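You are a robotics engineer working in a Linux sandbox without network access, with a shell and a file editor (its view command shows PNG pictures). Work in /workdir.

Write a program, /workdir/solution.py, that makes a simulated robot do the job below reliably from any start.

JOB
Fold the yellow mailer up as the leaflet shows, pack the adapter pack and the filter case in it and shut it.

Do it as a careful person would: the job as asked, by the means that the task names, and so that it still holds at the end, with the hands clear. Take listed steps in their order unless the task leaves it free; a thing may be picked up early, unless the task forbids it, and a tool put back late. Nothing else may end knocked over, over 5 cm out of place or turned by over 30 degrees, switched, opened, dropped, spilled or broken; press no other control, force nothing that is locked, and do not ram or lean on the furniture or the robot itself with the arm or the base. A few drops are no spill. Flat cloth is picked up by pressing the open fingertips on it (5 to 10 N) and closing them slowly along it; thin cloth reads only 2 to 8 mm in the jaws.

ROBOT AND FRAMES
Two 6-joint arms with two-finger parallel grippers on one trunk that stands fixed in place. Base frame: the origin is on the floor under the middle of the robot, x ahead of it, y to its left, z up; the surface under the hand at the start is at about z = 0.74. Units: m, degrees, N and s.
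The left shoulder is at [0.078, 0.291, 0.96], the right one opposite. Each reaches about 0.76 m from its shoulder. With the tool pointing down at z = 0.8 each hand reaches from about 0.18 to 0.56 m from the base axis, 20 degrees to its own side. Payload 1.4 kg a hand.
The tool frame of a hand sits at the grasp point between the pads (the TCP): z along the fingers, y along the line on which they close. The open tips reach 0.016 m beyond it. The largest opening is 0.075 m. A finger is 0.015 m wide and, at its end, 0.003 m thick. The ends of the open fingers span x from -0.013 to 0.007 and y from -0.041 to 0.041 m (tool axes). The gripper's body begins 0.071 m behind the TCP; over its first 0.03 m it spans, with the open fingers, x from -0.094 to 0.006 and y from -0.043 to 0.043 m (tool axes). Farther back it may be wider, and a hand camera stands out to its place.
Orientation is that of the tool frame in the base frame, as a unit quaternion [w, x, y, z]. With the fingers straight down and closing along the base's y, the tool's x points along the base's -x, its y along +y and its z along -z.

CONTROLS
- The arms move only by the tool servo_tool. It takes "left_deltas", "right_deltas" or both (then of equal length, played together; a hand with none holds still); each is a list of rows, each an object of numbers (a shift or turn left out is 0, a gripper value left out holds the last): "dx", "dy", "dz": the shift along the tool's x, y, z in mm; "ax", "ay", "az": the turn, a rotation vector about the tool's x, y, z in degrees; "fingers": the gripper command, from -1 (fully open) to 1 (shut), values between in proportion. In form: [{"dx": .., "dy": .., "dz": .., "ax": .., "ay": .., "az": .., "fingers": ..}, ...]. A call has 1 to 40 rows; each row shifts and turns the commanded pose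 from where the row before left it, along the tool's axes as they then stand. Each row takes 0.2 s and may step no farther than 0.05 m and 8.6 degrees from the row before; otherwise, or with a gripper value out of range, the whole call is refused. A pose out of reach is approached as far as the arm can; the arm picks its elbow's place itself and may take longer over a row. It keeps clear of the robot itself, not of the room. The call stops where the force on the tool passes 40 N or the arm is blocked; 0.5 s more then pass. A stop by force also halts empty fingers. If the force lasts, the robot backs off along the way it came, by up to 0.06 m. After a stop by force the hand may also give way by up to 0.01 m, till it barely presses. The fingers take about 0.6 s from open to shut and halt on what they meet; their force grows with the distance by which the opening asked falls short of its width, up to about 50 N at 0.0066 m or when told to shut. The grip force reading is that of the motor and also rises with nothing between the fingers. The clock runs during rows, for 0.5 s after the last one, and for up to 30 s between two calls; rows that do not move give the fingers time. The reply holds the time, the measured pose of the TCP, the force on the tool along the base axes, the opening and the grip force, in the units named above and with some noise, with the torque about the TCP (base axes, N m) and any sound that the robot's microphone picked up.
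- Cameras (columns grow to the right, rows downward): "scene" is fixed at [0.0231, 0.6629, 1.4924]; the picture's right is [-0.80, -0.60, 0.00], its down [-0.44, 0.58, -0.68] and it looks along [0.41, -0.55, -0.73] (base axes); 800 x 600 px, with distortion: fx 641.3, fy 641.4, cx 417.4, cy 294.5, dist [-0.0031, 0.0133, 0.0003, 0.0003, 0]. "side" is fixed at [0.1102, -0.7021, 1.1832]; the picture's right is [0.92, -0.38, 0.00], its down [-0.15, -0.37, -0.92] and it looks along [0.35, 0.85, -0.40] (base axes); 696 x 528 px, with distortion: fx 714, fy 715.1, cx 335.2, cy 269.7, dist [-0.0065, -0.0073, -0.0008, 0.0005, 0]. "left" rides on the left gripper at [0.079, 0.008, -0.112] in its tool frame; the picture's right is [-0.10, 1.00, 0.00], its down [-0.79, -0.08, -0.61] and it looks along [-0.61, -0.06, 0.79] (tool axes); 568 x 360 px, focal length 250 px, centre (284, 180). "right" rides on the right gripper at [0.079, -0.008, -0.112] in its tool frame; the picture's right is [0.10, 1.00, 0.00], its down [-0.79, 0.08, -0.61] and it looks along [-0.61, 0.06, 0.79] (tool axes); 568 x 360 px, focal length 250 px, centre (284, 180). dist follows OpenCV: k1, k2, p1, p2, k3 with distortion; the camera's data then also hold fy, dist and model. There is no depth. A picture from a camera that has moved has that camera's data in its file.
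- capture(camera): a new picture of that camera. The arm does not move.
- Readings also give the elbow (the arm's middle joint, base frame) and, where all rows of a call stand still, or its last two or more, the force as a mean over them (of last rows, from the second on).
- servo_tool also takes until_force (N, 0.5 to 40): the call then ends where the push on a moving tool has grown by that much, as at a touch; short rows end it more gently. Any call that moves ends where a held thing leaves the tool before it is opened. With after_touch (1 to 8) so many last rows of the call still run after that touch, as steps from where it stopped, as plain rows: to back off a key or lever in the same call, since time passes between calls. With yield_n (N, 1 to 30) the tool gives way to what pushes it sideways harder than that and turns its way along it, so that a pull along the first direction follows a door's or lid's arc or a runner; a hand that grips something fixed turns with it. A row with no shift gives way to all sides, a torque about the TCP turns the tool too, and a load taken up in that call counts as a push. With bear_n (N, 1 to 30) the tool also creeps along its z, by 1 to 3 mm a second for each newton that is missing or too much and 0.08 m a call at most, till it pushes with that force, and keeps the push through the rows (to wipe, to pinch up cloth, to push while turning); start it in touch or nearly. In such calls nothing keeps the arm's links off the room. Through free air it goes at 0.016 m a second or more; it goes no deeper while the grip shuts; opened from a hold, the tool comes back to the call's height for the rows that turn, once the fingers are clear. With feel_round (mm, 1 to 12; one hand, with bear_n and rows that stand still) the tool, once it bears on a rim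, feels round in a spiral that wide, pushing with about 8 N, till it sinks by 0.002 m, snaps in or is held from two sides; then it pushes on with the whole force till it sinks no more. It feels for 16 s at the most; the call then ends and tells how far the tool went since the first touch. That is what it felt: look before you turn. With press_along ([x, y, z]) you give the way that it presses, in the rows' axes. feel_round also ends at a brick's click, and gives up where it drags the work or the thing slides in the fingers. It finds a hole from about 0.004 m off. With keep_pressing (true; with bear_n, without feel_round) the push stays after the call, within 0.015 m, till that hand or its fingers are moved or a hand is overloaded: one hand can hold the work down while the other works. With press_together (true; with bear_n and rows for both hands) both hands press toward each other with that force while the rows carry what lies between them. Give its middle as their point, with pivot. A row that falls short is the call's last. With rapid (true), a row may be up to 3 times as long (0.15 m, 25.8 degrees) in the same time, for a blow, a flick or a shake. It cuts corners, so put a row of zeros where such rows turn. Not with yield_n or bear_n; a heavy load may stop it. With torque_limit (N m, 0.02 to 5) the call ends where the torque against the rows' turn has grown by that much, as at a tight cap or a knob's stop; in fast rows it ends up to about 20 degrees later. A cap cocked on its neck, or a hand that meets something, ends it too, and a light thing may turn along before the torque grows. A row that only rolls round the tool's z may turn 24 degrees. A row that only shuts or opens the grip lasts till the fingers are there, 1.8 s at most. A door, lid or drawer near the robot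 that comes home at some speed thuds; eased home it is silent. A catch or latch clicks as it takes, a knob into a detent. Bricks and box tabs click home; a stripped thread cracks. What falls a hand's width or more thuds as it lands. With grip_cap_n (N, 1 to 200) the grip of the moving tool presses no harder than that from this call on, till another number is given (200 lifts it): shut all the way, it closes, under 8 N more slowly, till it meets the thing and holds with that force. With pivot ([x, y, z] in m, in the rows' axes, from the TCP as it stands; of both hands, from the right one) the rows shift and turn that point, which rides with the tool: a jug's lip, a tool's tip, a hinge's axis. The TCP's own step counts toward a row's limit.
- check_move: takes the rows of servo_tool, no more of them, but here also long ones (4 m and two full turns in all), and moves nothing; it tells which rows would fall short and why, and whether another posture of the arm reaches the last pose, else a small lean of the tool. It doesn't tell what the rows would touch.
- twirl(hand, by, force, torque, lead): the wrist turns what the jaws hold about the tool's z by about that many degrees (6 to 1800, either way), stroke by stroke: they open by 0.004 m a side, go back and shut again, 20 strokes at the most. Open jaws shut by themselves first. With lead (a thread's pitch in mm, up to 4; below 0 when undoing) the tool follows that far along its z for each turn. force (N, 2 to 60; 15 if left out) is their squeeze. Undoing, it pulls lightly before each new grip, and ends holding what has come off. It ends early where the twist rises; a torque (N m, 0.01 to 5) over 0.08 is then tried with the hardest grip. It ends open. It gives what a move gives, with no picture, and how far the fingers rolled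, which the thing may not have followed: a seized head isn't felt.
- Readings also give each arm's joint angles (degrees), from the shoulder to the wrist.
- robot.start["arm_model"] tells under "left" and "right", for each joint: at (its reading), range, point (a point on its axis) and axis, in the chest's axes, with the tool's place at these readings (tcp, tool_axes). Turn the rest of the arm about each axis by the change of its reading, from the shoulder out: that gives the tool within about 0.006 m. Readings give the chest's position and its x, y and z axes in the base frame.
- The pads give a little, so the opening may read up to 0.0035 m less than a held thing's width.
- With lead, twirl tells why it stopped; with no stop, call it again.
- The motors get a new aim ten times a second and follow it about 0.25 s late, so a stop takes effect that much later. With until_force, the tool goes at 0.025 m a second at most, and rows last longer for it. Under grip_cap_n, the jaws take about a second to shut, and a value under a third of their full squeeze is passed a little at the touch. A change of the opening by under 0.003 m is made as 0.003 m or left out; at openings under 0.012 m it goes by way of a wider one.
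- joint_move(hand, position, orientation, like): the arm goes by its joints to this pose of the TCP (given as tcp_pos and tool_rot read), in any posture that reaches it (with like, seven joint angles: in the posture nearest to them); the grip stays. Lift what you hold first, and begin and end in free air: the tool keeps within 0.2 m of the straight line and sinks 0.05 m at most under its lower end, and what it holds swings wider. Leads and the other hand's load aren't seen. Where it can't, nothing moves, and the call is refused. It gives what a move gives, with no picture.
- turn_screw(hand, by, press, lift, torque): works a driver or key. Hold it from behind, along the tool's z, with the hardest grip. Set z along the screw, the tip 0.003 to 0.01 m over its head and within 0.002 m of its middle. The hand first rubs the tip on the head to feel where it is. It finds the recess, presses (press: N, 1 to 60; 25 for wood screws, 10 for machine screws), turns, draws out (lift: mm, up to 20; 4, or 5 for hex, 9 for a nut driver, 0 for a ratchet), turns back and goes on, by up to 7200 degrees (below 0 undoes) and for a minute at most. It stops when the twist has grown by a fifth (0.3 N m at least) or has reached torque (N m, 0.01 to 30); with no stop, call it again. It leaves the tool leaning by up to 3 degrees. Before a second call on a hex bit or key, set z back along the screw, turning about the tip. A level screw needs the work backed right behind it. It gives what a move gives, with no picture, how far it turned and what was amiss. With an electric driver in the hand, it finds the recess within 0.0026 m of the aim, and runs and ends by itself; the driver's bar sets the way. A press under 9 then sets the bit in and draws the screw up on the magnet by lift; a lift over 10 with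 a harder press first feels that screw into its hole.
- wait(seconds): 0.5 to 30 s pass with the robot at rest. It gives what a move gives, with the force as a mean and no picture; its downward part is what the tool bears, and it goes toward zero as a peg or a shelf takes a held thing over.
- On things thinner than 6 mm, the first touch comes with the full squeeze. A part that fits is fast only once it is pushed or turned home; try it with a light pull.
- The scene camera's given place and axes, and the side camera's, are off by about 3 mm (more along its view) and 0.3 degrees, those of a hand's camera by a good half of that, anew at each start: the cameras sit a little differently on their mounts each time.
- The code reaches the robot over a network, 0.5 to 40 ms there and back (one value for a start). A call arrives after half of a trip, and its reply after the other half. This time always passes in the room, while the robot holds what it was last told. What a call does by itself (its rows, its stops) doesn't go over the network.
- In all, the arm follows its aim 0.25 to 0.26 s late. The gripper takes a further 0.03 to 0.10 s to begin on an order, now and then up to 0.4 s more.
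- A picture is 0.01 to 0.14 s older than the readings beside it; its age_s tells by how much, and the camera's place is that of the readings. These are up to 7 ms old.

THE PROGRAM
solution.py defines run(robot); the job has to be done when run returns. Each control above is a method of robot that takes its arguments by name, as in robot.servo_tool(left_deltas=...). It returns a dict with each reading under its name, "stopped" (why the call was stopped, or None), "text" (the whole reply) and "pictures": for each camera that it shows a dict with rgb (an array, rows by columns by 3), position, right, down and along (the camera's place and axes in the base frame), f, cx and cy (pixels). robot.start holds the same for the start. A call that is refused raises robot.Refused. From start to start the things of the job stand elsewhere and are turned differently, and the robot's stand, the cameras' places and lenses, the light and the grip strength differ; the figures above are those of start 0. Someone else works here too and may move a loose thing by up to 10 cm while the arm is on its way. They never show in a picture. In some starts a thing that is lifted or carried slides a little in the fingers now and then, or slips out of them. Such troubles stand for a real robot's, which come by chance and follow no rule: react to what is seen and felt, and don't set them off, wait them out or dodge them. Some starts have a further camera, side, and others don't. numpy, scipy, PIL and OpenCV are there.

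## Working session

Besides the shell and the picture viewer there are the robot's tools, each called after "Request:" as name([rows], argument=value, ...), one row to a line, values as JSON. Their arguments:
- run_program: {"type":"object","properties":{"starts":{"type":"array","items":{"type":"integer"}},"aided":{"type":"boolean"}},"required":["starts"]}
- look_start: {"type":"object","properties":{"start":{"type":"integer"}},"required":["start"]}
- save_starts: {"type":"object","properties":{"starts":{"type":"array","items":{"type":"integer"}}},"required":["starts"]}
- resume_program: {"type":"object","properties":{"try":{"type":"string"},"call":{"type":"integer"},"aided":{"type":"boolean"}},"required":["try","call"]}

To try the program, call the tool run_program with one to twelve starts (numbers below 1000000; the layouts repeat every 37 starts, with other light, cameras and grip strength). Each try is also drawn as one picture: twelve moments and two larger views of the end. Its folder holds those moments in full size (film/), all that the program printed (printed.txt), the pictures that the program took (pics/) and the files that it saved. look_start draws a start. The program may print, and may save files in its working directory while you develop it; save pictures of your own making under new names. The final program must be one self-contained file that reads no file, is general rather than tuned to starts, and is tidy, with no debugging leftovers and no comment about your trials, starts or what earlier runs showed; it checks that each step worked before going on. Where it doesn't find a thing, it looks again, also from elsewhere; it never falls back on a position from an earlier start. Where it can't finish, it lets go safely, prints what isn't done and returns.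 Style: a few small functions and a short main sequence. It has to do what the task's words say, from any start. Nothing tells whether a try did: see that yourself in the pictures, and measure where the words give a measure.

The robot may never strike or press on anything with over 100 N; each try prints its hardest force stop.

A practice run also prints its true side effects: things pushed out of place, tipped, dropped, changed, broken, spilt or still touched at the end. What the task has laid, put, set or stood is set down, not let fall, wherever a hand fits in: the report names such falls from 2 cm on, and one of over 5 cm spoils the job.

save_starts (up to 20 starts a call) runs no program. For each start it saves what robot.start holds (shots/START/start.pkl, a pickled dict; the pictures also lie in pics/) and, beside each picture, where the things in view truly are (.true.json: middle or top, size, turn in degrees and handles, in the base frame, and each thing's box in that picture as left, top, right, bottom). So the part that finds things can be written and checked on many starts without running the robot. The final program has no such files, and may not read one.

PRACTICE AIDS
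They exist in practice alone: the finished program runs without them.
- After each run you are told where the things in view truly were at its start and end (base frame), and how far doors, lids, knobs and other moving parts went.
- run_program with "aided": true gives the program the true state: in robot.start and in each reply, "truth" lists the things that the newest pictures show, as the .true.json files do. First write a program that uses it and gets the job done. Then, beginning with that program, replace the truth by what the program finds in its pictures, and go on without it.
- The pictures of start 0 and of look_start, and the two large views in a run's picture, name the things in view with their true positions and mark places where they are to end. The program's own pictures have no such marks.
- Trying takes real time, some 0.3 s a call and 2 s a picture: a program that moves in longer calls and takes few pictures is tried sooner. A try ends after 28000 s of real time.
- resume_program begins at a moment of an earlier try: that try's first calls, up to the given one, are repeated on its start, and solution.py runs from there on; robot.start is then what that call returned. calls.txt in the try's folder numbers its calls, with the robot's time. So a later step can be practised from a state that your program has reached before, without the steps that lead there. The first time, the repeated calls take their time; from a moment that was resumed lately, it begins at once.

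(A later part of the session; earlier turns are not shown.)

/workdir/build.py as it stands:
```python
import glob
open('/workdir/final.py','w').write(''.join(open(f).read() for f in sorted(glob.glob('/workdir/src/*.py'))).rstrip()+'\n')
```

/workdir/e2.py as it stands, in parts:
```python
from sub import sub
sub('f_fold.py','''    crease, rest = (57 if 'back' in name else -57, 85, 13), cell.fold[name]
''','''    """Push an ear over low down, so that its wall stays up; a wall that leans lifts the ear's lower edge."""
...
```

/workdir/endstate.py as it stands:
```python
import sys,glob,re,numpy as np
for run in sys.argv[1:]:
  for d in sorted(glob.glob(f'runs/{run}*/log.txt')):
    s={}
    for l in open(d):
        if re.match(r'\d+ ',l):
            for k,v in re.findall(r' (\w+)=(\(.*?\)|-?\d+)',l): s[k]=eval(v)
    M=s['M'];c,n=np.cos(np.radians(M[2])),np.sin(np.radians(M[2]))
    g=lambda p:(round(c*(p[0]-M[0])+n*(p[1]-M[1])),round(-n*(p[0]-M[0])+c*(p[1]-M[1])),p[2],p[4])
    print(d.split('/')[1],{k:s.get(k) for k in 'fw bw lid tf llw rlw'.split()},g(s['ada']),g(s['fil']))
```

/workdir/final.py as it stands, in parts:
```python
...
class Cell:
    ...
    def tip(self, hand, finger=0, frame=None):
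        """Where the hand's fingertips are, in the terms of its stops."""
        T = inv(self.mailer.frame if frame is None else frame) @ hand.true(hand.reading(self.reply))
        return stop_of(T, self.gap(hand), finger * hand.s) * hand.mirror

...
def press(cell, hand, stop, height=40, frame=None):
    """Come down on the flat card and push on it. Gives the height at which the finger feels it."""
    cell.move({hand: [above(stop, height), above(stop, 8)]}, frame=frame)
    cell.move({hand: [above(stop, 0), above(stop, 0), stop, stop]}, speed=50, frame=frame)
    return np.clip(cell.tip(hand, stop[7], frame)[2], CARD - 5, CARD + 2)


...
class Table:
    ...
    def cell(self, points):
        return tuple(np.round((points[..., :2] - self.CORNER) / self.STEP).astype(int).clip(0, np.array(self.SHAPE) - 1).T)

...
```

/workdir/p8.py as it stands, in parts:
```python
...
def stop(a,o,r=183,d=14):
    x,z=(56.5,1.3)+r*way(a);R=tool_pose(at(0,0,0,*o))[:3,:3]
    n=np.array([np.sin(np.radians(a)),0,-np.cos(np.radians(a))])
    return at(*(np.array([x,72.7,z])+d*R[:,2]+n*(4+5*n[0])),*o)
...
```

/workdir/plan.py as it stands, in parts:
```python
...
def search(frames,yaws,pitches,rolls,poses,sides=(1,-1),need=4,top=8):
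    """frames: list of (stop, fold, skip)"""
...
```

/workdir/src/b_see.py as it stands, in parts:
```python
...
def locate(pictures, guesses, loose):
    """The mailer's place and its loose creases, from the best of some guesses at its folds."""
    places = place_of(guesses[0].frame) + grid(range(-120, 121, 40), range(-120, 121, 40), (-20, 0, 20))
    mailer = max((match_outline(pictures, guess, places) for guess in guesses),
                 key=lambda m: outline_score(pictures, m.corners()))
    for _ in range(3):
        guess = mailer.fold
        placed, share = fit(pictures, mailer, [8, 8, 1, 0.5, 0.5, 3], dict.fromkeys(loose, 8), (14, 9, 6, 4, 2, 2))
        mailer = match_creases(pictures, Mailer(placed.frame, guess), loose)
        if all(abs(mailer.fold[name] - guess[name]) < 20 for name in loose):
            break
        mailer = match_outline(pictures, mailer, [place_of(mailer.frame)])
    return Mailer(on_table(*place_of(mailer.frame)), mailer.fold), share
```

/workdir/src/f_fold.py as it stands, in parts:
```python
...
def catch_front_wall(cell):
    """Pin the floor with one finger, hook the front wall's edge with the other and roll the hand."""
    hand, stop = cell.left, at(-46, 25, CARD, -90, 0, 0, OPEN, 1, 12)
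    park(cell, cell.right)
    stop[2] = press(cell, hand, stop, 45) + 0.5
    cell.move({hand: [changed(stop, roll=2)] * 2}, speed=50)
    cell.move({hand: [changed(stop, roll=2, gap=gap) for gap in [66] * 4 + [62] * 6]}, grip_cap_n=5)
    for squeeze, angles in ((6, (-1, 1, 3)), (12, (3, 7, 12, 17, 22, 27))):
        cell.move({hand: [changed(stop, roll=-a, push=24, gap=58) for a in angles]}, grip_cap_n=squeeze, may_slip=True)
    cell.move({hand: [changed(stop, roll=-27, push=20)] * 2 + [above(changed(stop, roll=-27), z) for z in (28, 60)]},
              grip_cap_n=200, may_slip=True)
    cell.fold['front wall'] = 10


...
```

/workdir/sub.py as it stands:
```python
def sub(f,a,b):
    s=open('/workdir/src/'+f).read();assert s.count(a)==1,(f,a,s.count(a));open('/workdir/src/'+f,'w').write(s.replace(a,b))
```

```bash
cd /workdir; python endstate.py 120; grep -n -B3 -A6 "STOP 200 bring" runs/120_start2988/log.txt | cut -c1-170;  for s in 2987 2995; do grep -A10 "ACT pack the filter case 1" runs/120_start$s/log.txt | cut -c1-170; done; grep -E "ACT|STOP|seen|catch_front_wall" runs/120_start2985/log.txt | cut -c1-150 | sed -n 1,110p
```

```text
120_start2984 {'fw': 89, 'bw': 91, 'lid': 91, 'tf': 88, 'llw': 96, 'rlw': 90} (-3, 33, 752, 0) (2, -36, 751, 0)
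120_start2985 {'fw': 89, 'bw': 91, 'lid': 91, 'tf': 88, 'llw': 89, 'rlw': 91} (-2, 36, 752, 0) (5, -37, 751, 0)
120_start2986 {'fw': 89, 'bw': 91, 'lid': 91, 'tf': 88, 'llw': 95, 'rlw': 90} (-6, 34, 752, 0) (-3, -36, 751, 0)
120_start2987 {'fw': 89, 'bw': 91, 'lid': 91, 'tf': 88, 'llw': 91, 'rlw': 90} (-1, 38, 752, 0) (2, -34, 751, 0)
120_start2988 {'fw': 89, 'bw': 91, 'lid': 91, 'tf': 88, 'llw': 89, 'rlw': 92} (-3, 37, 752, 0) (-3, -35, 751, 0)
120_start2989 {'fw': 89, 'bw': 91, 'lid': 91, 'tf': 88, 'llw': 91, 'rlw': 93} (-2, 40, 752, 0) (-4, -34, 751, 0)
120_start2990 {'fw': 89, 'bw': 91, 'lid': 91, 'tf': 88, 'llw': 94, 'rlw': 92} (0, 36, 752, 0) (5, -33, 751, 0)
120_start2991 {'fw': 89, 'bw': 91, 'lid': 90, 'tf': 90, 'llw': 90, 'rlw': 93} (-2, 38, 752, 0) (3, -34, 751, 0)
120_start2992 {'fw': 89, 'bw': 91, 'lid': 91, 'tf': 88, 'llw': 96, 'rlw': 92} (-3, 34, 752, 0) (4, -37, 751, 0)
120_start2993 {'fw': 89, 'bw': 91, 'lid': 91, 'tf': 88, 'llw': 93, 'rlw': 89} (-8, 37, 752, 0) (-8, -36, 751, 0)
120_start2994 {'fw': 89, 'bw': 91, 'lid': 91, 'tf': 88, 'llw': 96, 'rlw': 89} (-4, 37, 752, 0) (-2, -34, 751, 0)
120_start2995 {'fw': 89, 'bw': 91, 'lid': 91, 'tf': 88, 'llw': 92, 'rlw': 93} (0, 35, 752, 0) (3, -37, 751, 0)
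235-198 grip:1252 R[-26,425,7][3,2,-2]w52F[0,-1,3]   
236-199 bring:1316 R[-30,422,32][-1,-1,-7]w52F[1,0,-4]  ada=(432,-265,778,117,1) 
237-200 bring:1317 R[-3,229,36][-6,74,-4]w28F[-1,0,2]  ada=(432,-161,749,111,0) 
238:  !STOP 200 bring stopped in row 5 (right hand): the held thing left the tool; the commanded pose is now the measured 
239-201 back_off:669 L[-86,174,210][-1,0,-1]w20F[0,0,-1]   
240-202 back_off:669 R[-40,231,199][0,0,-1]w21F[-1,0,-3]   
241-203 survey:755 L[-55,171,171][0,1,1]w0F[0,-1,1] R[-56,170,170][-1,0,0]w0F[0,0,1]   
242-204 survey:756 capture  
243-205 survey:756 capture  
244-  seen 0.43 0.94 [398.2 160.3   8.5] [-4.8  1.3 -0.5] 
ACT pack the filter case 1
217 find_good:1212 R[-34,486,238][0,1,-2]w75F[0,0,-1]   
218 find_good:1213 capture  
  good fil [ 302.4 -214.8    3.8] [ 310. -210.  -87.]
219 can_reach:630 check_move  
220 pick:1264 R[-142,338,107][-1,0,0]w75F[1,-1,2]   
221 pick:1265 capture  
  good fil [ 302.3 -213.2    3. ] [ 310. -210.  -87.]
222 grip:1251 R[-145,355,8][-2,1,-1]w75F[0,0,2]  fil=(323,-305,752,-176,0) 
223 grip:1252 R[-144,355,7][-1,1,-2]w0F[-1,0,-1]   
224 back_off:669 L[-82,175,211][1,0,0]w20F[1,-1,-2]   
ACT pack the filter case 1
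242 find_good:1212 R[-13,470,240][2,-1,0]w75F[3,0,2]   
243 find_good:1213 capture  
  good fil [ 619.1 -299.1   -4.5] [ 634. -292.  176.]
244 can_reach:630 check_move  
245 pick:1264 R[166,457,110][4,-1,3]w75F[-8,0,-1]   
246 pick:1265 capture  
  good fil [ 629.9 -296.4   -4.5] [ 634. -292.  176.]
247 grip:1251 R[194,459,11][3,-1,2]w75F[5,0,-1]  fil=(583,-288,752,86,0) 
248 grip:1252 R[193,460,9][2,0,0]w0F[3,0,-1]   
249 back_off:669 L[-85,177,209][0,1,-2]w20F[0,-1,-2]   
ACT slide the mailer within reach 1
  seen 0.74 0.95 [385.4 318.5 -86. ] [-11.6   5.5   0. ] 
ACT slide the mailer within reach 2
  seen 0.79 0.94 [374.3 273.2 -84.8] [-11.7   6.2   0.2] 
ACT slide the mailer within reach 3
  !STOP 57 drag stopped in row 14 (right hand): the force on the tool passed its limit at 40 N (the readings are fro
  !STOP 59 drag stopped in row 1 (right hand): the force on the tool passed its limit at 40 N (the readings are from
  seen 0.78 0.94 [386.8 298.3 -43.7] [-11.2   6.3   0.3] 
ACT slide the mailer within reach 4
  seen 0.82 0.94 [390.3 224.1 -40.9] [-10.7   5.1   0.1] 
ACT slide the mailer within reach 5
  !STOP 86 drag stopped in row 13 (left hand): the force on the tool passed its limit at 40 N (the readings are from
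  !STOP 87 drag stopped in row 1 (right hand): the force on the tool passed its limit at 40 N (the readings are from
  !STOP 90 drag stopped in row 3 (right hand): the force on the tool passed its limit at 40 N (the readings are from
  seen 0.69 0.94 [397.2 240.8   1. ] [-9.8  6.8 -0. ] 
ACT slide the mailer within reach 6
  seen 0.81 0.94 [387.6 209.7   2.8] [-9.4  5.7  0.8] 
ACT slide the mailer within reach 7
  seen 0.70 0.95 [390.7 212.6   7.6] [-9.3  6.6  0.6] 
ACT fold the front wall 1
146 catch_front_wall:916 L[-90,24,10][-7,-1,-1]w75F[-3,2,2]   
147 catch_front_wall:916 L[-92,25,2][1,1,4]w75F[-3,-1,16]  M=(400,206,7,0,0) 
148 catch_front_wall:917 L[-92,25,1][2,0,5]w75F[-1,-3,18]   
149 catch_front_wall:918 L[-88,25,1][-1,1,5]w62F[-4,-3,20]  fw=1 M=(400,206,7,1,0) 
150 catch_front_wall:920 L[-88,26,2][0,5,7]w56F[1,-4,26]  M=(399,206,7,1,0) 
151 catch_front_wall:920 L[-81,24,16][-27,11,20]w58F[2,-2,23]   
152 catch_front_wall:921 L[-85,25,77][-5,0,-2]w75F[0,0,-2]   
  seen 0.83 0.94 [388.1 211.3   7.7] [-10.9   5.3   0.7] fw=3/1 lfe=-1/1 rfe=1/1
ACT fold the front wall 2
157 catch_front_wall:916 L[-90,23,12][-7,-2,1]w75F[-1,1,1]   
158 catch_front_wall:916 L[-92,24,2][0,0,4]w75F[2,-3,14]   
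159 catch_front_wall:917 L[-93,24,1][1,0,5]w75F[0,-2,17]  M=(399,206,7,0,0) 
160 catch_front_wall:918 L[-88,25,1][-1,1,5]w64F[-2,-5,21]  M=(398,206,7,1,0) 
161 catch_front_wall:920 L[-90,26,2][-2,5,7]w64F[-2,-5,27]  fw=7 M=(398,206,7,0,0) 
162 catch_front_wall:920 L[-81,24,15][-27,11,19]w58F[2,-2,24]  fw=0 
163 catch_front_wall:921 L[-84,25,78][-5,0,-1]w75F[0,-2,-3]  M=(398,206,7,1,0) 
  seen 0.84 0.94 [386.7 211.7   7.7] [-11.3   5.7   0.7] fw=3/0 lfe=0/1 rfe=-1/1
ACT fold the front wall 3
168 catch_front_wall:916 L[-89,24,11][-5,-1,0]w75F[1,-2,0]   
169 catch_front_wall:916 L[-91,25,3][2,1,4]w75F[1,-2,15]  M=(398,206,7,0,0) 
170 catch_front_wall:917 L[-91,25,1][3,0,5]w75F[0,-3,18]   
171 catch_front_wall:918 L[-87,25,1][0,1,4]w65F[-4,-3,19]  fw=1 M=(397,206,7,0,0) 
172 catch_front_wall:920 L[-89,26,3][-1,5,8]w65F[-3,-4,27]  fw=7 
173 catch_front_wall:920 L[-80,25,15][-26,11,19]w59F[3,-2,23]  fw=0 
174 catch_front_wall:921 L[-86,27,78][-7,2,-1]w75F[1,-1,-3]  M=(397,206,7,1,0) 
  seen 0.79 0.94 [384.9 211.2   7.9] [-12.1   5.2   0.9] fw=3/0 lfe=1/1 rfe=0/1
ACT fold the front wall 4
179 catch_front_wall:916 L[-91,23,11][-7,-2,0]w75F[-1,-1,2]   
180 catch_front_wall:916 L[-92,24,2][0,0,4]w74F[1,-1,14]  M=(397,206,7,0,0) 
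181 catch_front_wall:917 L[-92,24,1][1,-1,5]w74F[-1,-2,19]   
182 catch_front_wall:918 L[-88,24,1][-1,0,4]w63F[-3,-3,20]  fw=1 M=(396,206,7,0,0) 
183 catch_front_wall:920 L[-90,26,3][-2,4,7]w63F[-1,-3,26]  fw=3 
184 catch_front_wall:920 L[-80,23,16][-26,10,19]w58F[2,-2,22]  fw=0 M=(396,206,7,1,0) 
185 catch_front_wall:921 L[-84,24,79][-5,-1,0]w75F[0,0,-2]   
  seen 0.76 0.94 [383.4 211.1   8. ] [-12.6   5.1   1. ] fw=3/0 lfe=0/1 rfe=-1/1
ACT fold the front wall 5
190 catch_front_wall:916 L[-91,22,10][-7,-3,0]w75F[-3,2,1]   
191 catch_front_wall:916 L[-91,23,2][2,-1,4]w75F[-1,-2,15]  M=(396,206,7,0,0) 
192 catch_front_wall:917 L[-91,23,1][3,-1,4]w75F[-1,-3,19]   
193 catch_front_wall:918 L[-87,24,1][-1,0,5]w63F[-3,-4,21]  fw=1 M=(395,206,7,1,0) 
194 catch_front_wall:920 L[-87,23,3][1,2,7]w59F[0,-2,4]  low=1 M=(396,206,7,1,0) 
  !STOP 194 catch_front_wall stopped in row 2 (left hand): the force on the tool passed its limit at 40 N (the readings are from 
195 catch_front_wall:920 L[-90,26,2][-2,4,6]w58F[-4,-4,28] R[-95,362,199][0,0,-1]w74F[2,2,1]   
196 catch_front_wall:920 L[-82,24,15][-28,10,19]w58F[-2,-2,20]   
197 catch_front_wall:921 L[-82,25,78][-2,0,-1]w75F[0,-1,-3]  low=0 M=(398,206,7,1,0) 
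  seen 0.74 0.93 [384.7 211.3   7.9] [-13.3   5.3   0.9] fw=3/1 lfe=0/1 rfe=1/1
ACT fold the front wall 6
202 catch_front_wall:916 L[-85,26,10][-1,1,0]w75F[-1,1,3]   
203 catch_front_wall:916 L[-86,26,1][7,2,3]w75F[0,-1,15]   
204 catch_front_wall:917 L[-86,27,0][8,2,4]w75F[-2,-3,17]  M=(398,206,7,0,0) 
205 catch_front_wall:918 L[-84,27,1][2,3,4]w66F[-3,-4,19]  fw=2 M=(397,206,7,0,0) 
206 catch_front_wall:920 L[-85,28,3][2,7,8]w66F[-4,-6,26]  fw=7 
207 catch_front_wall:920 L[-78,27,17][-25,13,20]w63F[3,-2,24]  fw=34 
208 catch_front_wall:921 L[-81,26,76][-1,1,-3]w75F[3,-2,-2]  fw=12 M=(397,206,7,1,0) 
  seen 0.80 0.94 [384.6 211.8   7.8] [-12.4   5.8   0.8] fw=13/12 lfe=1/1 rfe=1/1
ACT fold the front wall 7
  seen 0.66 0.90 [385.9 214.    6.9] [-13.1   6.   -0.1] fw=84/84 lfe=0/-0 rfe=-1/-0
ACT fold the back wall 1
  !STOP 235 fold_back_wall stopped in row 17 (right hand): the force on the tool passed its limit at 40 N (the readings are fro
  seen 0.78 0.93 [352.4 216.6  17.1] [-10.6   5.6   0.1] fw=84/83 bw=58/80 lfe=-1/-0 lbe=1/1 rfe=-3/-0 rbe=1/-0
ACT slide the mailer within reach 1
  seen 0.54 0.90 [390.6 213.9  10.2] [-12.4   5.9   1.2] 
ACT fold the back wall 2
  seen 0.70 0.91 [391.2 213.5   9.9] [-10.8   5.5  -0.1] fw=77/76 bw=94/94 lfe=1/-0 lbe=-28/-30 rfe=0/-0 rbe=-30/-30
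ACT fold the right ears 1
  seen 0.67 0.92 [391.3 212.7   9.9] [-11.7   4.7  -0.1] fw=80/78 bw=82/81 lfe=0/-0 lbe=-28/-29 rfe=83/83 rbe=85/84
ACT fold the left ears 1
  seen 0.66 0.93 [391.3 212.9   9.9] [-11.7   4.9  -0.1] fw=82/81 bw=93/92 lfe=85/84 lbe=83/82 rfe=83/83 rbe=85/84
ACT lock the left side 1
  seen 0.45 0.93 [393.1 212.3   9.6] [-11.9   6.3   0.6] low=93/90
ACT lock the right side 1
  seen 0.45 0.94 [394.  217.3   9.4] [-12.    6.3  -0.6] row=93/90
ACT slide the mailer within reach 1
  seen 0.42 0.93 [391.6 142.8  10.2] [-11.4   3.8   0.2] 
ACT pack the adapter pack 1
  seen 0.38 0.92 [390.3 143.5  10.8] [-12.7   4.5   0.8] 
  seen 0.37 0.85 [391.8 143.5   9.2] [-11.2   4.5  -0.8] 
ACT pack the filter case 1
  seen 0.38 0.86 [390.4 143.6  10.8] [-12.6   4.6   0.8] 
  seen 0.37 0.78 [392.1 143.3   9.3] [-10.9   4.3  -0.7] 
ACT fold the tuck flap 1
  seen 0.41 0.79 [402.4 146.5   9.1] [-10.6   4.5   0.1] lid=0/-1 tf=69/67 llw=-1/0 rlw=-2/0
ACT fold the left lid wing 1
  seen 0.46 0.78 [410.1 143.8   8.3] [-10.9   5.8   0.3] lid=0/-1 tf=69/67 llw=89/88 rlw=-1/0
ACT fold the right lid wing 1
  seen 0.40 0.76 [409.4 143.4   8.1] [-10.6   4.4   0.1] lid=-1/-1 tf=71/67 llw=89/88 rlw=91/91
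ACT shut the lid 1
  seen 0.37 0.94 [414.3 144.5   6.5] [-10.7   5.5   0.5] lid=91/91 tf=84/88 llw=89/89 rlw=91/91
```

```bash
cd /workdir; cat > catches.py <<'EOF'
import sys,glob,re,numpy as np
rows=[]
for d in sorted(glob.glob('runs/1[0-9][0-9]_*/log.txt')):
    L=open(d).read().split('\n');seen=None
    for i,l in enumerate(L):
        m=re.match(r'  seen \S+ \S+ \[.*?\] \[(.*?)\]',l)
        if m: seen=m[1]
        if l.startswith('ACT fold the front wall'):
            blk=[]
            for k in L[i+1:]:
                if k.startswith('  seen'): end=k;break
                blk.append(k)
            c=[b for b in blk if 'catch_front_wall' in b and not b.startswith('  !')]
            if len(c)<6: continue
            p=[eval(re.search(r'L(\[.*?\])',b)[1]) for b in c]
            w=[int(re.search(r'\]w(\d+)',b)[1]) for b in c]
            fw=re.search(r'fw=(-?\d+)/(-?\d+)',end)
            rows.append((d.split('/')[1],p[0][0],p[2][0],p[2][2],w[3:6],int(fw[2]),'STOP' in ''.join(blk)))
import collections
by=collections.defaultdict(list)
for r in rows: by[r[2]].append(r[5])
for k in sorted(by): print(k,len(by[k]),sum(v>7 for v in by[k]),by[k])
for r in rows:
    if r[5]<=7: print(r)
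EOF
python catches.py; grep -n "catch_front_wall\|fold_front_wall:94" runs/120_start2989/log.txt | cut -c1-140 | head -30
```

```text
-93 1 0 [0]
-92 2 0 [1, 0]
-91 4 1 [1, 11, 0, 1]
-89 3 1 [0, 0, 10]
-88 3 2 [10, 4, 10]
-87 4 3 [12, 12, 12, 4]
-86 16 15 [11, 12, 12, 12, 11, 4, 12, 12, 11, 12, 11, 11, 11, 11, 12, 10]
-85 20 19 [12, 12, 12, 12, 12, 12, 12, 12, 12, 13, 10, 12, 12, 11, 11, 12, 5, 15, 11, 12]
-84 8 8 [12, 11, 11, 12, 11, 11, 11, 9]
-83 2 2 [11, 12]
('100_start1483', -84, -89, 2, [66, 66, 56], 0, False)
('113_start2961', -83, -86, 0, [65, 65, 60], 4, False)
('113_start2964', -89, -89, 1, [67, 66, 57], 0, False)
('113_start2964', -89, -91, 1, [64, 58, 57], 1, False)
('119_start2975', -86, -88, 2, [67, 66, 61], 4, False)
('120_start2985', -90, -92, 1, [62, 56, 58], 1, False)
('120_start2985', -90, -93, 1, [64, 64, 58], 0, False)
('120_start2985', -89, -91, 1, [65, 65, 59], 0, False)
('120_start2985', -91, -92, 1, [63, 63, 58], 0, False)
('120_start2985', -91, -91, 1, [63, 59, 58], 1, True)
('120_start2989', -85, -87, 1, [65, 64, 59], 4, False)
('120_start2989', -84, -85, 0, [66, 66, 58], 5, False)
112:99 catch_front_wall:916 L[-85,24,11][-2,-1,0]w75F[-2,2,1]   
113:100 catch_front_wall:916 L[-87,25,2][5,0,4]w75F[0,-1,13]   
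114:101 catch_front_wall:917 L[-87,25,1][7,0,5]w75F[1,-2,13]   
115:102 catch_front_wall:918 L[-85,25,1][1,0,5]w65F[-4,-3,18]  fw=2 
116:103 catch_front_wall:920 L[-87,27,3][0,4,8]w64F[-3,-4,26]  fw=8 
117:104 catch_front_wall:920 L[-80,25,17][-24,11,22]w59F[-1,-2,22]  fw=4 M=(392,183,11,1,0) 
118:105 catch_front_wall:921 L[-81,24,78][-1,-1,-2]w75F[0,1,-2]  M=(393,183,11,1,0) 
125:110 catch_front_wall:916 L[-84,25,12][-1,0,1]w75F[0,-1,2]   
126:111 catch_front_wall:916 L[-85,26,2][7,1,4]w75F[1,-2,13]  M=(393,183,11,0,0) 
127:112 catch_front_wall:917 L[-85,26,0][8,1,4]w75F[0,-3,14]   
128:113 catch_front_wall:918 L[-83,27,1][3,1,5]w66F[-5,-3,19]  fw=5 
129:114 catch_front_wall:920 L[-85,28,3][2,5,9]w66F[-3,-4,26]  fw=11 
130:115 catch_front_wall:920 L[-75,26,16][-20,12,21]w58F[2,-2,22]  fw=5 
131:116 catch_front_wall:921 L[-80,24,78][-1,-1,-2]w75F[0,-1,-2]  M=(393,183,11,1,0) 
138:121 catch_front_wall:916 L[-83,24,11][0,-1,1]w75F[-1,0,1]   
139:122 catch_front_wall:916 L[-85,25,2][7,1,4]w75F[0,-2,16]  M=(393,183,11,0,0) 
140:123 catch_front_wall:917 L[-85,25,0][9,0,4]w75F[-1,-3,17]   
141:124 catch_front_wall:918 L[-82,25,1][4,0,5]w70F[-5,-4,18]  fw=6 M=(392,183,11,0,0) 
142:125 catch_front_wall:920 L[-85,28,2][3,5,8]w70F[-3,-4,28]  fw=11 
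143:126 catch_front_wall:920 L[-78,26,18][-22,12,23]w67F[1,-2,27]  fw=40 
144:127 catch_front_wall:921 L[-80,24,77][-1,-1,-2]w75F[1,1,-2]  fw=15 M=(392,183,11,1,0) 
154:135 fold_front_wall:941 wait fw=142 lfe=-15 rfe=-15 M=(393,184,11,0,0) 
155:136 fold_front_wall:942 L[-44,25,93][1,0,0]w59F[3,-1,-2]  fw=85 lfe=0 rfe=0 
```

```bash
cd /workdir; python - <<'EOF'
from sub import sub
sub('f_fold.py','''    stop[2] = press(cell, hand, stop, 45) + 0.5
''','''    for _ in range(3):
        stop[2] = press(cell, hand, stop, 45) + 0.5
        towards_crease = -46 - cell.tip(hand, 1)[0]
        if towards_crease < 3.5:
            break
        stop[0] += towards_crease - 1
''')
EOF
python build.py; cat src/b_see.py src/d_look.py
```

```text
# ---------------------------------------------------------------- pictures

class Picture:
    def __init__(self, data):
        self.data = data
        axes = np.array([data['right'], data['down'], data['along']], float).T
        self.pose = pose(np.array(data['position']) * 1000, turn(rotvec(axes), 1))
        self.rgb = cv2.GaussianBlur(np.asarray(data['rgb'], np.float32), (0, 0), 0.6)
        r, g, b = cv2.split(self.rgb)
        self.chroma = (r + g) / 2 - b
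        self.yellow = 2 * (np.minimum(r, 1.25 * g) - b) / (r + g + 20)
        self.dark = self.rgb.max(2) < 0.5 * np.median(self.rgb.max(2))
        self.card = self.votes(self.yellow > YELLOW)
        robot = cv2.morphologyEx(np.uint8(self.dark & (self.yellow < 0.3)), cv2.MORPH_OPEN, np.ones((5, 5)))
        self.unhidden = 1.0 - cv2.dilate(robot, np.ones((7, 7)))
        dv, du = np.gradient(np.log(r + g + 30))
        gate = cv2.dilate(np.uint8(self.yellow > YELLOW), np.ones((5, 5)))
        self.lines = [cv2.GaussianBlur(gate * a, (0, 0), 1.3) for a in (du * du - dv * dv, 2 * du * dv)]

    def votes(self, mask):
        """At half size: 1 in the mask, 0 where the robot's dark parts may hide it, -1 elsewhere."""
        return np.where(mask, 1, self.dark - 1.0).astype(np.float32)[::2, ::2].copy()

    def project(self, points):
        """Pixels of points given in the camera's frame."""
        d = self.data
        x, y = np.moveaxis(points[..., :2] / np.maximum(points[..., 2:], 1), -1, 0)
        k1, k2, p1, p2, k3 = d.get('dist', [0] * 5)
        r = np.minimum(x * x + y * y, 2)
        g = 1 + k1 * r + k2 * r ** 2 + k3 * r ** 3
        x, y = x * g + 2 * p1 * x * y + p2 * (r + 2 * x * x), y * g + p1 * (r + 2 * y * y) + 2 * p2 * x * y
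        return np.stack([d['cx'] - 0.5 + d['f'] * x, d['cy'] - 0.5 + d.get('fy', d['f']) * y], -1)

    def pixels(self, points):
        return self.project(apply(inv(self.pose), points))

    def on_plane(self, pixel, height):
        """Where the ray through a pixel of a hand camera comes to this height."""
        d, eye = self.data, self.pose[:3, 3]
        ray = self.pose[:3, :3] @ (pixel[0] + 0.5 - d['cx'], pixel[1] + 0.5 - d['cy'], d['f'])
        return eye[:2] + ray[:2] * (height - eye[2]) / min(ray[2], -1)


def sample(image, pixels, outside=np.nan):
    return map_coordinates(image, [pixels[..., 1], pixels[..., 0]], order=1, cval=outside)


def covered(votes, outlines):
    """The sum of the votes within these outlines, which are given in pixels."""
    mask = np.zeros(votes.shape, np.uint8)
    for outline in outlines:
        cv2.fillPoly(mask, [np.round(outline.clip(-4000, 4000) * 8).astype(np.int32)], 1, shift=4)
    return cv2.mean(votes, mask)[0] * cv2.countNonZero(mask)


def climb(score, starts, steps, rounds=4):
    """From the best of the starts, go on in ever smaller steps while the score rises."""
    best = np.array(max(starts, key=score), float)
    for k in range(rounds):
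        while True:
            tries = [best, *(best + np.diag(steps) / 2 ** k), *(best - np.diag(steps) / 2 ** k)]
            better = max(tries, key=score)
            if better is best:
                break
            best = better
    return best


def grid(*axes):
    return np.array(np.meshgrid(*axes)).reshape(len(axes), -1).T


def card_on_ray(poses, eye, points, skip):
    """How far along each ray from the eye (1 at its point) the nearest panel other than skip lies."""
    nearest = np.full(len(points), np.inf)
    for i, T in enumerate(poses):
        a, b = apply(inv(T), eye), apply(inv(T), points)
        t = a[2] / (a[2] - b[:, 2] + 1e-9)
        hit = (t > 0) & (t < 9) & (skip != i) & (panel_at(a + t.clip(0, 9)[:, None] * (b - a)) == i)
        nearest[hit] = np.minimum(nearest[hit], t[hit])
    return nearest


def expected_edges(picture, mailer):
    """The rim points where the yellow should end in this picture: index, place, pixel and normal."""
    poses = inv(picture.pose) @ mailer.frame @ panel_poses(mailer.fold)
    facing = -np.sign((poses[:, :3, 2] * poses[:, :3, 3]).sum(1))[OWNER, None] * Z * CARD / 2
    points = carry(poses, OWNER, RIM + facing)
    pixel = picture.project(points)

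    def seen_step(step):
        return picture.project(carry(poses, OWNER, RIM + facing + step)) - pixel

    normal = seen_step(np.cross(NORMAL, Z)) @ [[0, 1], [-1, 0]]
    normal /= np.linalg.norm(normal, axis=1)[:, None] + 1e-9
    spread = (seen_step(NORMAL) * normal).sum(1)
    normal *= np.sign(spread)[:, None]
    eye = np.zeros(3)
    beyond = points + np.c_[normal, 0 * spread] * points[:, 2:] * 3 / picture.data['f']
    bare = card_on_ray(poses, eye, beyond, OWNER) == np.inf
    dark_cut = CUT & ((seen_step(-2 * facing) * normal).sum(1) > 1)
    shown = card_on_ray(poses, eye, points, OWNER) > 0.98
    ok = shown & (bare | dark_cut) & (np.abs(spread) > 0.1) & (points[:, 2] > 40)
    ok &= np.isfinite(sample(picture.yellow, pixel))
    return np.flatnonzero(ok), (RIM + facing)[ok], pixel[ok], normal[ok]


def nearest_edges(picture, pixel, normal, reach):
    """How far along each normal the yellow really ends; nan where it doesn't within reach."""
    steps = np.arange(-reach - 3, reach + 3.1, 0.5)
    line = pixel[:, None] + steps[:, None] * normal[:, None]
    chroma, yellow = sample(picture.chroma, line), sample(picture.yellow, line)
    drop = np.nan_to_num(chroma[:, 3:-7] - chroma[:, 7:-3])
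    strong = (drop > 0.25 * np.maximum(chroma[:, :-10], 20)) & (yellow[:, :-10] > YELLOW - 0.05)
    peak = strong[:, 1:-1] & (drop[:, 1:-1] >= drop[:, :-2]) & (drop[:, 1:-1] > drop[:, 2:])
    k = np.argmax(peak * (reach + 1 - np.abs(steps[6:-6])), 1)
    a, b, c = (drop[np.arange(len(k)), k + j] for j in range(3))
    offset = steps[k + 6] + 0.25 * (a - c) / (a - 2 * b + c - 1e-6)
    return np.where(peak.any(1), offset, np.nan)


def fit(pictures, mailer, slack, loose, reaches=(20, 14, 9, 6, 4, 2, 2)):
    """Fit the mailer to the edges in the pictures. slack: the doubt in its pose, loose: that in
    the named creases. Gives the fitted mailer and the share of its expected edges that were found."""
    doubt = np.r_[slack, list(loose.values())]

    def varied(v):
        fold = {name: mailer.fold[name] + a for name, a in zip(loose, v[6:])}
        return Mailer(mailer.frame @ shift(v[:6]), {**mailer.fold, **fold})

    def misfit(v):
        m = varied(v)
        poses = m.frame @ panel_poses(m.fold)
        return np.concatenate([((p.pixels(carry(poses, OWNER[i], rim)) - target) * normal).sum(1)
                               for p, i, rim, target, normal in matches])

    v = np.zeros(len(doubt))
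    for reach in reaches:
        matches, expected = [], 1
        for picture in pictures:
            i, rim, pixel, normal = expected_edges(picture, varied(v))
            offset = nearest_edges(picture, pixel, normal, reach)
            ok = np.isfinite(offset)
            matches.append((picture, i[ok], rim[ok], (pixel + offset[:, None] * normal)[ok], normal[ok]))
            expected += len(i)
        error = misfit(v)
        J = np.array([(misfit(v + 0.01 * e) - error) / 0.01 for e in np.eye(len(v))]).T
        step, scale = np.zeros(len(v)), reach / 4
        for _ in range(6):
            weight = 0.1 / (scale ** 2 + (error + J @ step) ** 2)
            step = -np.linalg.solve(J.T * weight @ J + np.diag(doubt ** -2.0), J.T * weight @ error + v / doubt ** 2)
        v = v + step
    return varied(v), (np.abs(misfit(v)) < 1).sum() / expected


def outline_score(pictures, corners):
    """The yellow within the panels that have these corners, less what else lies within them."""
    return sum(covered(p.card, np.split(p.pixels(corners), VERTEX_ENDS)) for p in pictures)


def outline_share(pictures, mailer):
    """1 where the mailer's outline holds nothing but yellow, -1 where it holds none."""
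    outlines = [np.split(p.pixels(mailer.corners()), VERTEX_ENDS) for p in pictures]
    return outline_score(pictures, mailer.corners()) / (1 + sum(covered(abs(p.card), o) for p, o in zip(pictures, outlines)))


def match_outline(pictures, mailer, places):
    """The mailer at the place where its outline covers the most yellow, from the best of these places."""
    corners = apply(inv(mailer.frame), mailer.corners())
    place = climb(lambda v: outline_score(pictures, apply(on_table(*v), corners)), places, [16, 16, 8])
    return Mailer(on_table(*place), mailer.fold)


def match_tilt(picture, mailer):
    """The mailer as it seems to lie for a camera that is tilted on its wrist by some unknown angles."""
    def tilt(angles):
        return about(apply(picture.pose, (0, 0, -80)), angles, 1)

    corners, angles = mailer.corners(), range(-10, 11, 5)
    best = climb(lambda v: outline_score([picture], apply(tilt(v), corners)), grid(angles, angles, angles), [2, 2, 2])
    return Mailer(tilt(best) @ mailer.frame, mailer.fold)


def line_score(picture, mailer):
    """How well the card's cut edges fall on lines in the picture."""
    poses = inv(picture.pose) @ mailer.frame @ panel_poses(mailer.fold)
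    points = carry(poses, OWNER[CUT], RIM[CUT])
    pixel = picture.project(points)
    du, dv = (picture.project(carry(poses, OWNER[CUT], RIM[CUT] + np.cross(NORMAL[CUT], Z))) - pixel).T
    length = np.hypot(du, dv) + 1e-6
    across = sample(picture.lines[0], pixel, 0) * (dv * dv - du * du) - sample(picture.lines[1], pixel, 0) * 2 * du * dv
    found = np.tanh(across.clip(0) / (0.05 * length) ** 2) - 0.3
    shown = (card_on_ray(poses, np.zeros(3), points, OWNER[CUT]) > 0.99) & (points[:, 2] > 40)
    return (found * shown * length.clip(0, 1) * sample(picture.unhidden, pixel, 0)).sum()


def match_creases(pictures, mailer, loose):
    """Turn one loose crease after the other to the angle that agrees best with the pictures."""
    def score(name, angle):
        tried = Mailer(mailer.frame, {**fold, name: angle})
        return (sum(line_score(p, tried) for p in pictures) + 0.03 * outline_score(pictures, tried.corners())
                - 0.1 * min(abs(angle - mailer.fold[name]), 30))

    fold = dict(mailer.fold)
    for name in sorted(loose, key=NAMES.index):
        for angles in (np.arange(-36, 121, 3.0) - fold[name], np.arange(-2, 3)):
            fold[name] = max(fold[name] + angles, key=lambda angle: score(name, angle))
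    return Mailer(mailer.frame, fold)


def locate(pictures, guesses, loose):
    """The mailer's place and its loose creases, from the best of some guesses at its folds."""
    places = place_of(guesses[0].frame) + grid(range(-120, 121, 40), range(-120, 121, 40), (-20, 0, 20))
    mailer = max((match_outline(pictures, guess, places) for guess in guesses),
                 key=lambda m: outline_score(pictures, m.corners()))
    for _ in range(3):
        guess = mailer.fold
        placed, share = fit(pictures, mailer, [8, 8, 1, 0.5, 0.5, 3], dict.fromkeys(loose, 8), (14, 9, 6, 4, 2, 2))
        mailer = match_creases(pictures, Mailer(placed.frame, guess), loose)
        if all(abs(mailer.fold[name] - guess[name]) < 20 for name in loose):
            break
        mailer = match_outline(pictures, mailer, [place_of(mailer.frame)])
    return Mailer(on_table(*place_of(mailer.frame)), mailer.fold), share


# ---------------------------------------------------------------- looking

BLANK_VIEWS = [at(-10, 130, 110, 0, 15, -45), at(-60, 60, 130, -20, 30, -20), at(-60, 90, 130, -70, 30, 25),
               at(-30, 100, 130, -80, 40, -5), at(-50, 90, 130, -30, 15, -20)]
NEAR_VIEW, FAR_VIEW = at(-70, 130, 150, -40, 35, -15, OPEN), at(-55, 170, 170, -8, 35, 0)


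def view_frame(cell):
    """The mailer's frame, as far as the arms can follow it."""
    return on_table(*np.clip(place_of(cell.mailer.frame), (390, 110, 0), (430, 260, 12)))


def find_blank(cell, attempt=0):
    """Find the flat blank anywhere on the table. The arms hide parts of it, so they take a new stand each time."""
    first = cell.robot.start['pictures']
    cell.move({hand: [at(320, 400, 250, -30 * attempt, 0, 0, OPEN)] * 3 for hand in cell.hands}, frame=WORLD)
    pictures = [Picture(cell.robot.capture(camera=name)['pictures'][name]) for name in ('scene', 'side') if name in first]
    pictures += [cell.look(hand) for hand in cell.hands] if attempt else map(Picture, first.values())
    cell.mailer = match_outline(pictures, cell.mailer, grid(range(250, 650, 50), range(-200, 500, 50), range(0, 360, 20)))


def solve_errors(sightings, frame):
    """The arms' errors and the blank's place, from its poses as the hand cameras saw them."""
    hands = list(sightings)

    def misfit(v):
        rest = [v[:3] / 20]
        blank = frame @ pose((v[0], v[1], 0), turn(Z, v[2]))
        for hand, errors in zip(hands, v[3:].reshape(-1, 18)):
            hand.set_errors(errors)
            rest.append(errors / Hand.DOUBT)
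            for picture, seen in sightings[hand]:
                rest.append(unshift(inv(blank) @ hand.true(picture.reading) @ hand.mount @ seen) / np.repeat([0.4, 0.1], 3))
        return np.concatenate(rest)

    best = least_squares(misfit, np.zeros(3 + 18 * len(hands)), method='lm').x
    return np.abs(misfit(best)).max(), frame @ pose((best[0], best[1], 0), turn(Z, best[2]))


def sight_blank(cell, hand):
    """Pictures of the flat blank from several sides, each with the blank's pose on the tool."""
    sightings = []
    park(cell, cell.other(hand))
    for view in BLANK_VIEWS:
        cell.move({hand: [view] * 3}, frame=view_frame(cell))
        picture = cell.look(hand)
        seen, share = fit([picture], match_tilt(picture, cell.mailer), [20, 20, 20, 4, 4, 4], {}, (28, 20, 14, 9, 6, 4, 2, 2))
        if share > 0.5:
            sightings.append((picture, picture.on_tool @ inv(picture.pose) @ seen.frame))
    return sightings


def calibrate(cell):
    """Work out the arms' errors by looking at the flat blank. Gives the pictures, with their true poses."""
    for attempt in (1, 2, 3):
        sightings = {hand: sight_blank(cell, hand) for hand in cell.hands}
        worst, frame = solve_errors(sightings, cell.mailer.frame)
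        if worst < 8 and min(map(len, sightings.values())) >= 4:
            cell.mailer.frame = frame
            return [hand.place_camera(picture) for hand in cell.hands for picture, _ in sightings[hand]]
        for hand in cell.hands:
            hand.set_errors(np.zeros(18))
        find_blank(cell, attempt)
    raise Failed('the blank is not to be made out')


def survey(cell, loose=(), before=None, hands=None):
    """Look at the mailer, as a rule with both hands, and update its place and the named creases."""
    hands = hands or cell.hands
    guesses = [cell.mailer] + ([Mailer(cell.mailer.frame, before)] if before else [])
    views = [FAR_VIEW, NEAR_VIEW] if cell.mailer.fold['left inner wall'] > 80 else [NEAR_VIEW, FAR_VIEW]
    pictures = []
    for view in views + [above(FAR_VIEW, 100)]:
        cell.move({hand: [view] * 3 for hand in hands}, frame=view_frame(cell))
        pictures = pictures[-2:] + [cell.look(hand) for hand in hands]
        mailer, share = locate(pictures, guesses, loose)
        if share > 0.3 and outline_share(pictures, mailer) > 0.6:
            cell.mailer = mailer
            return pictures
    raise Failed('the mailer is not to be made out')
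```

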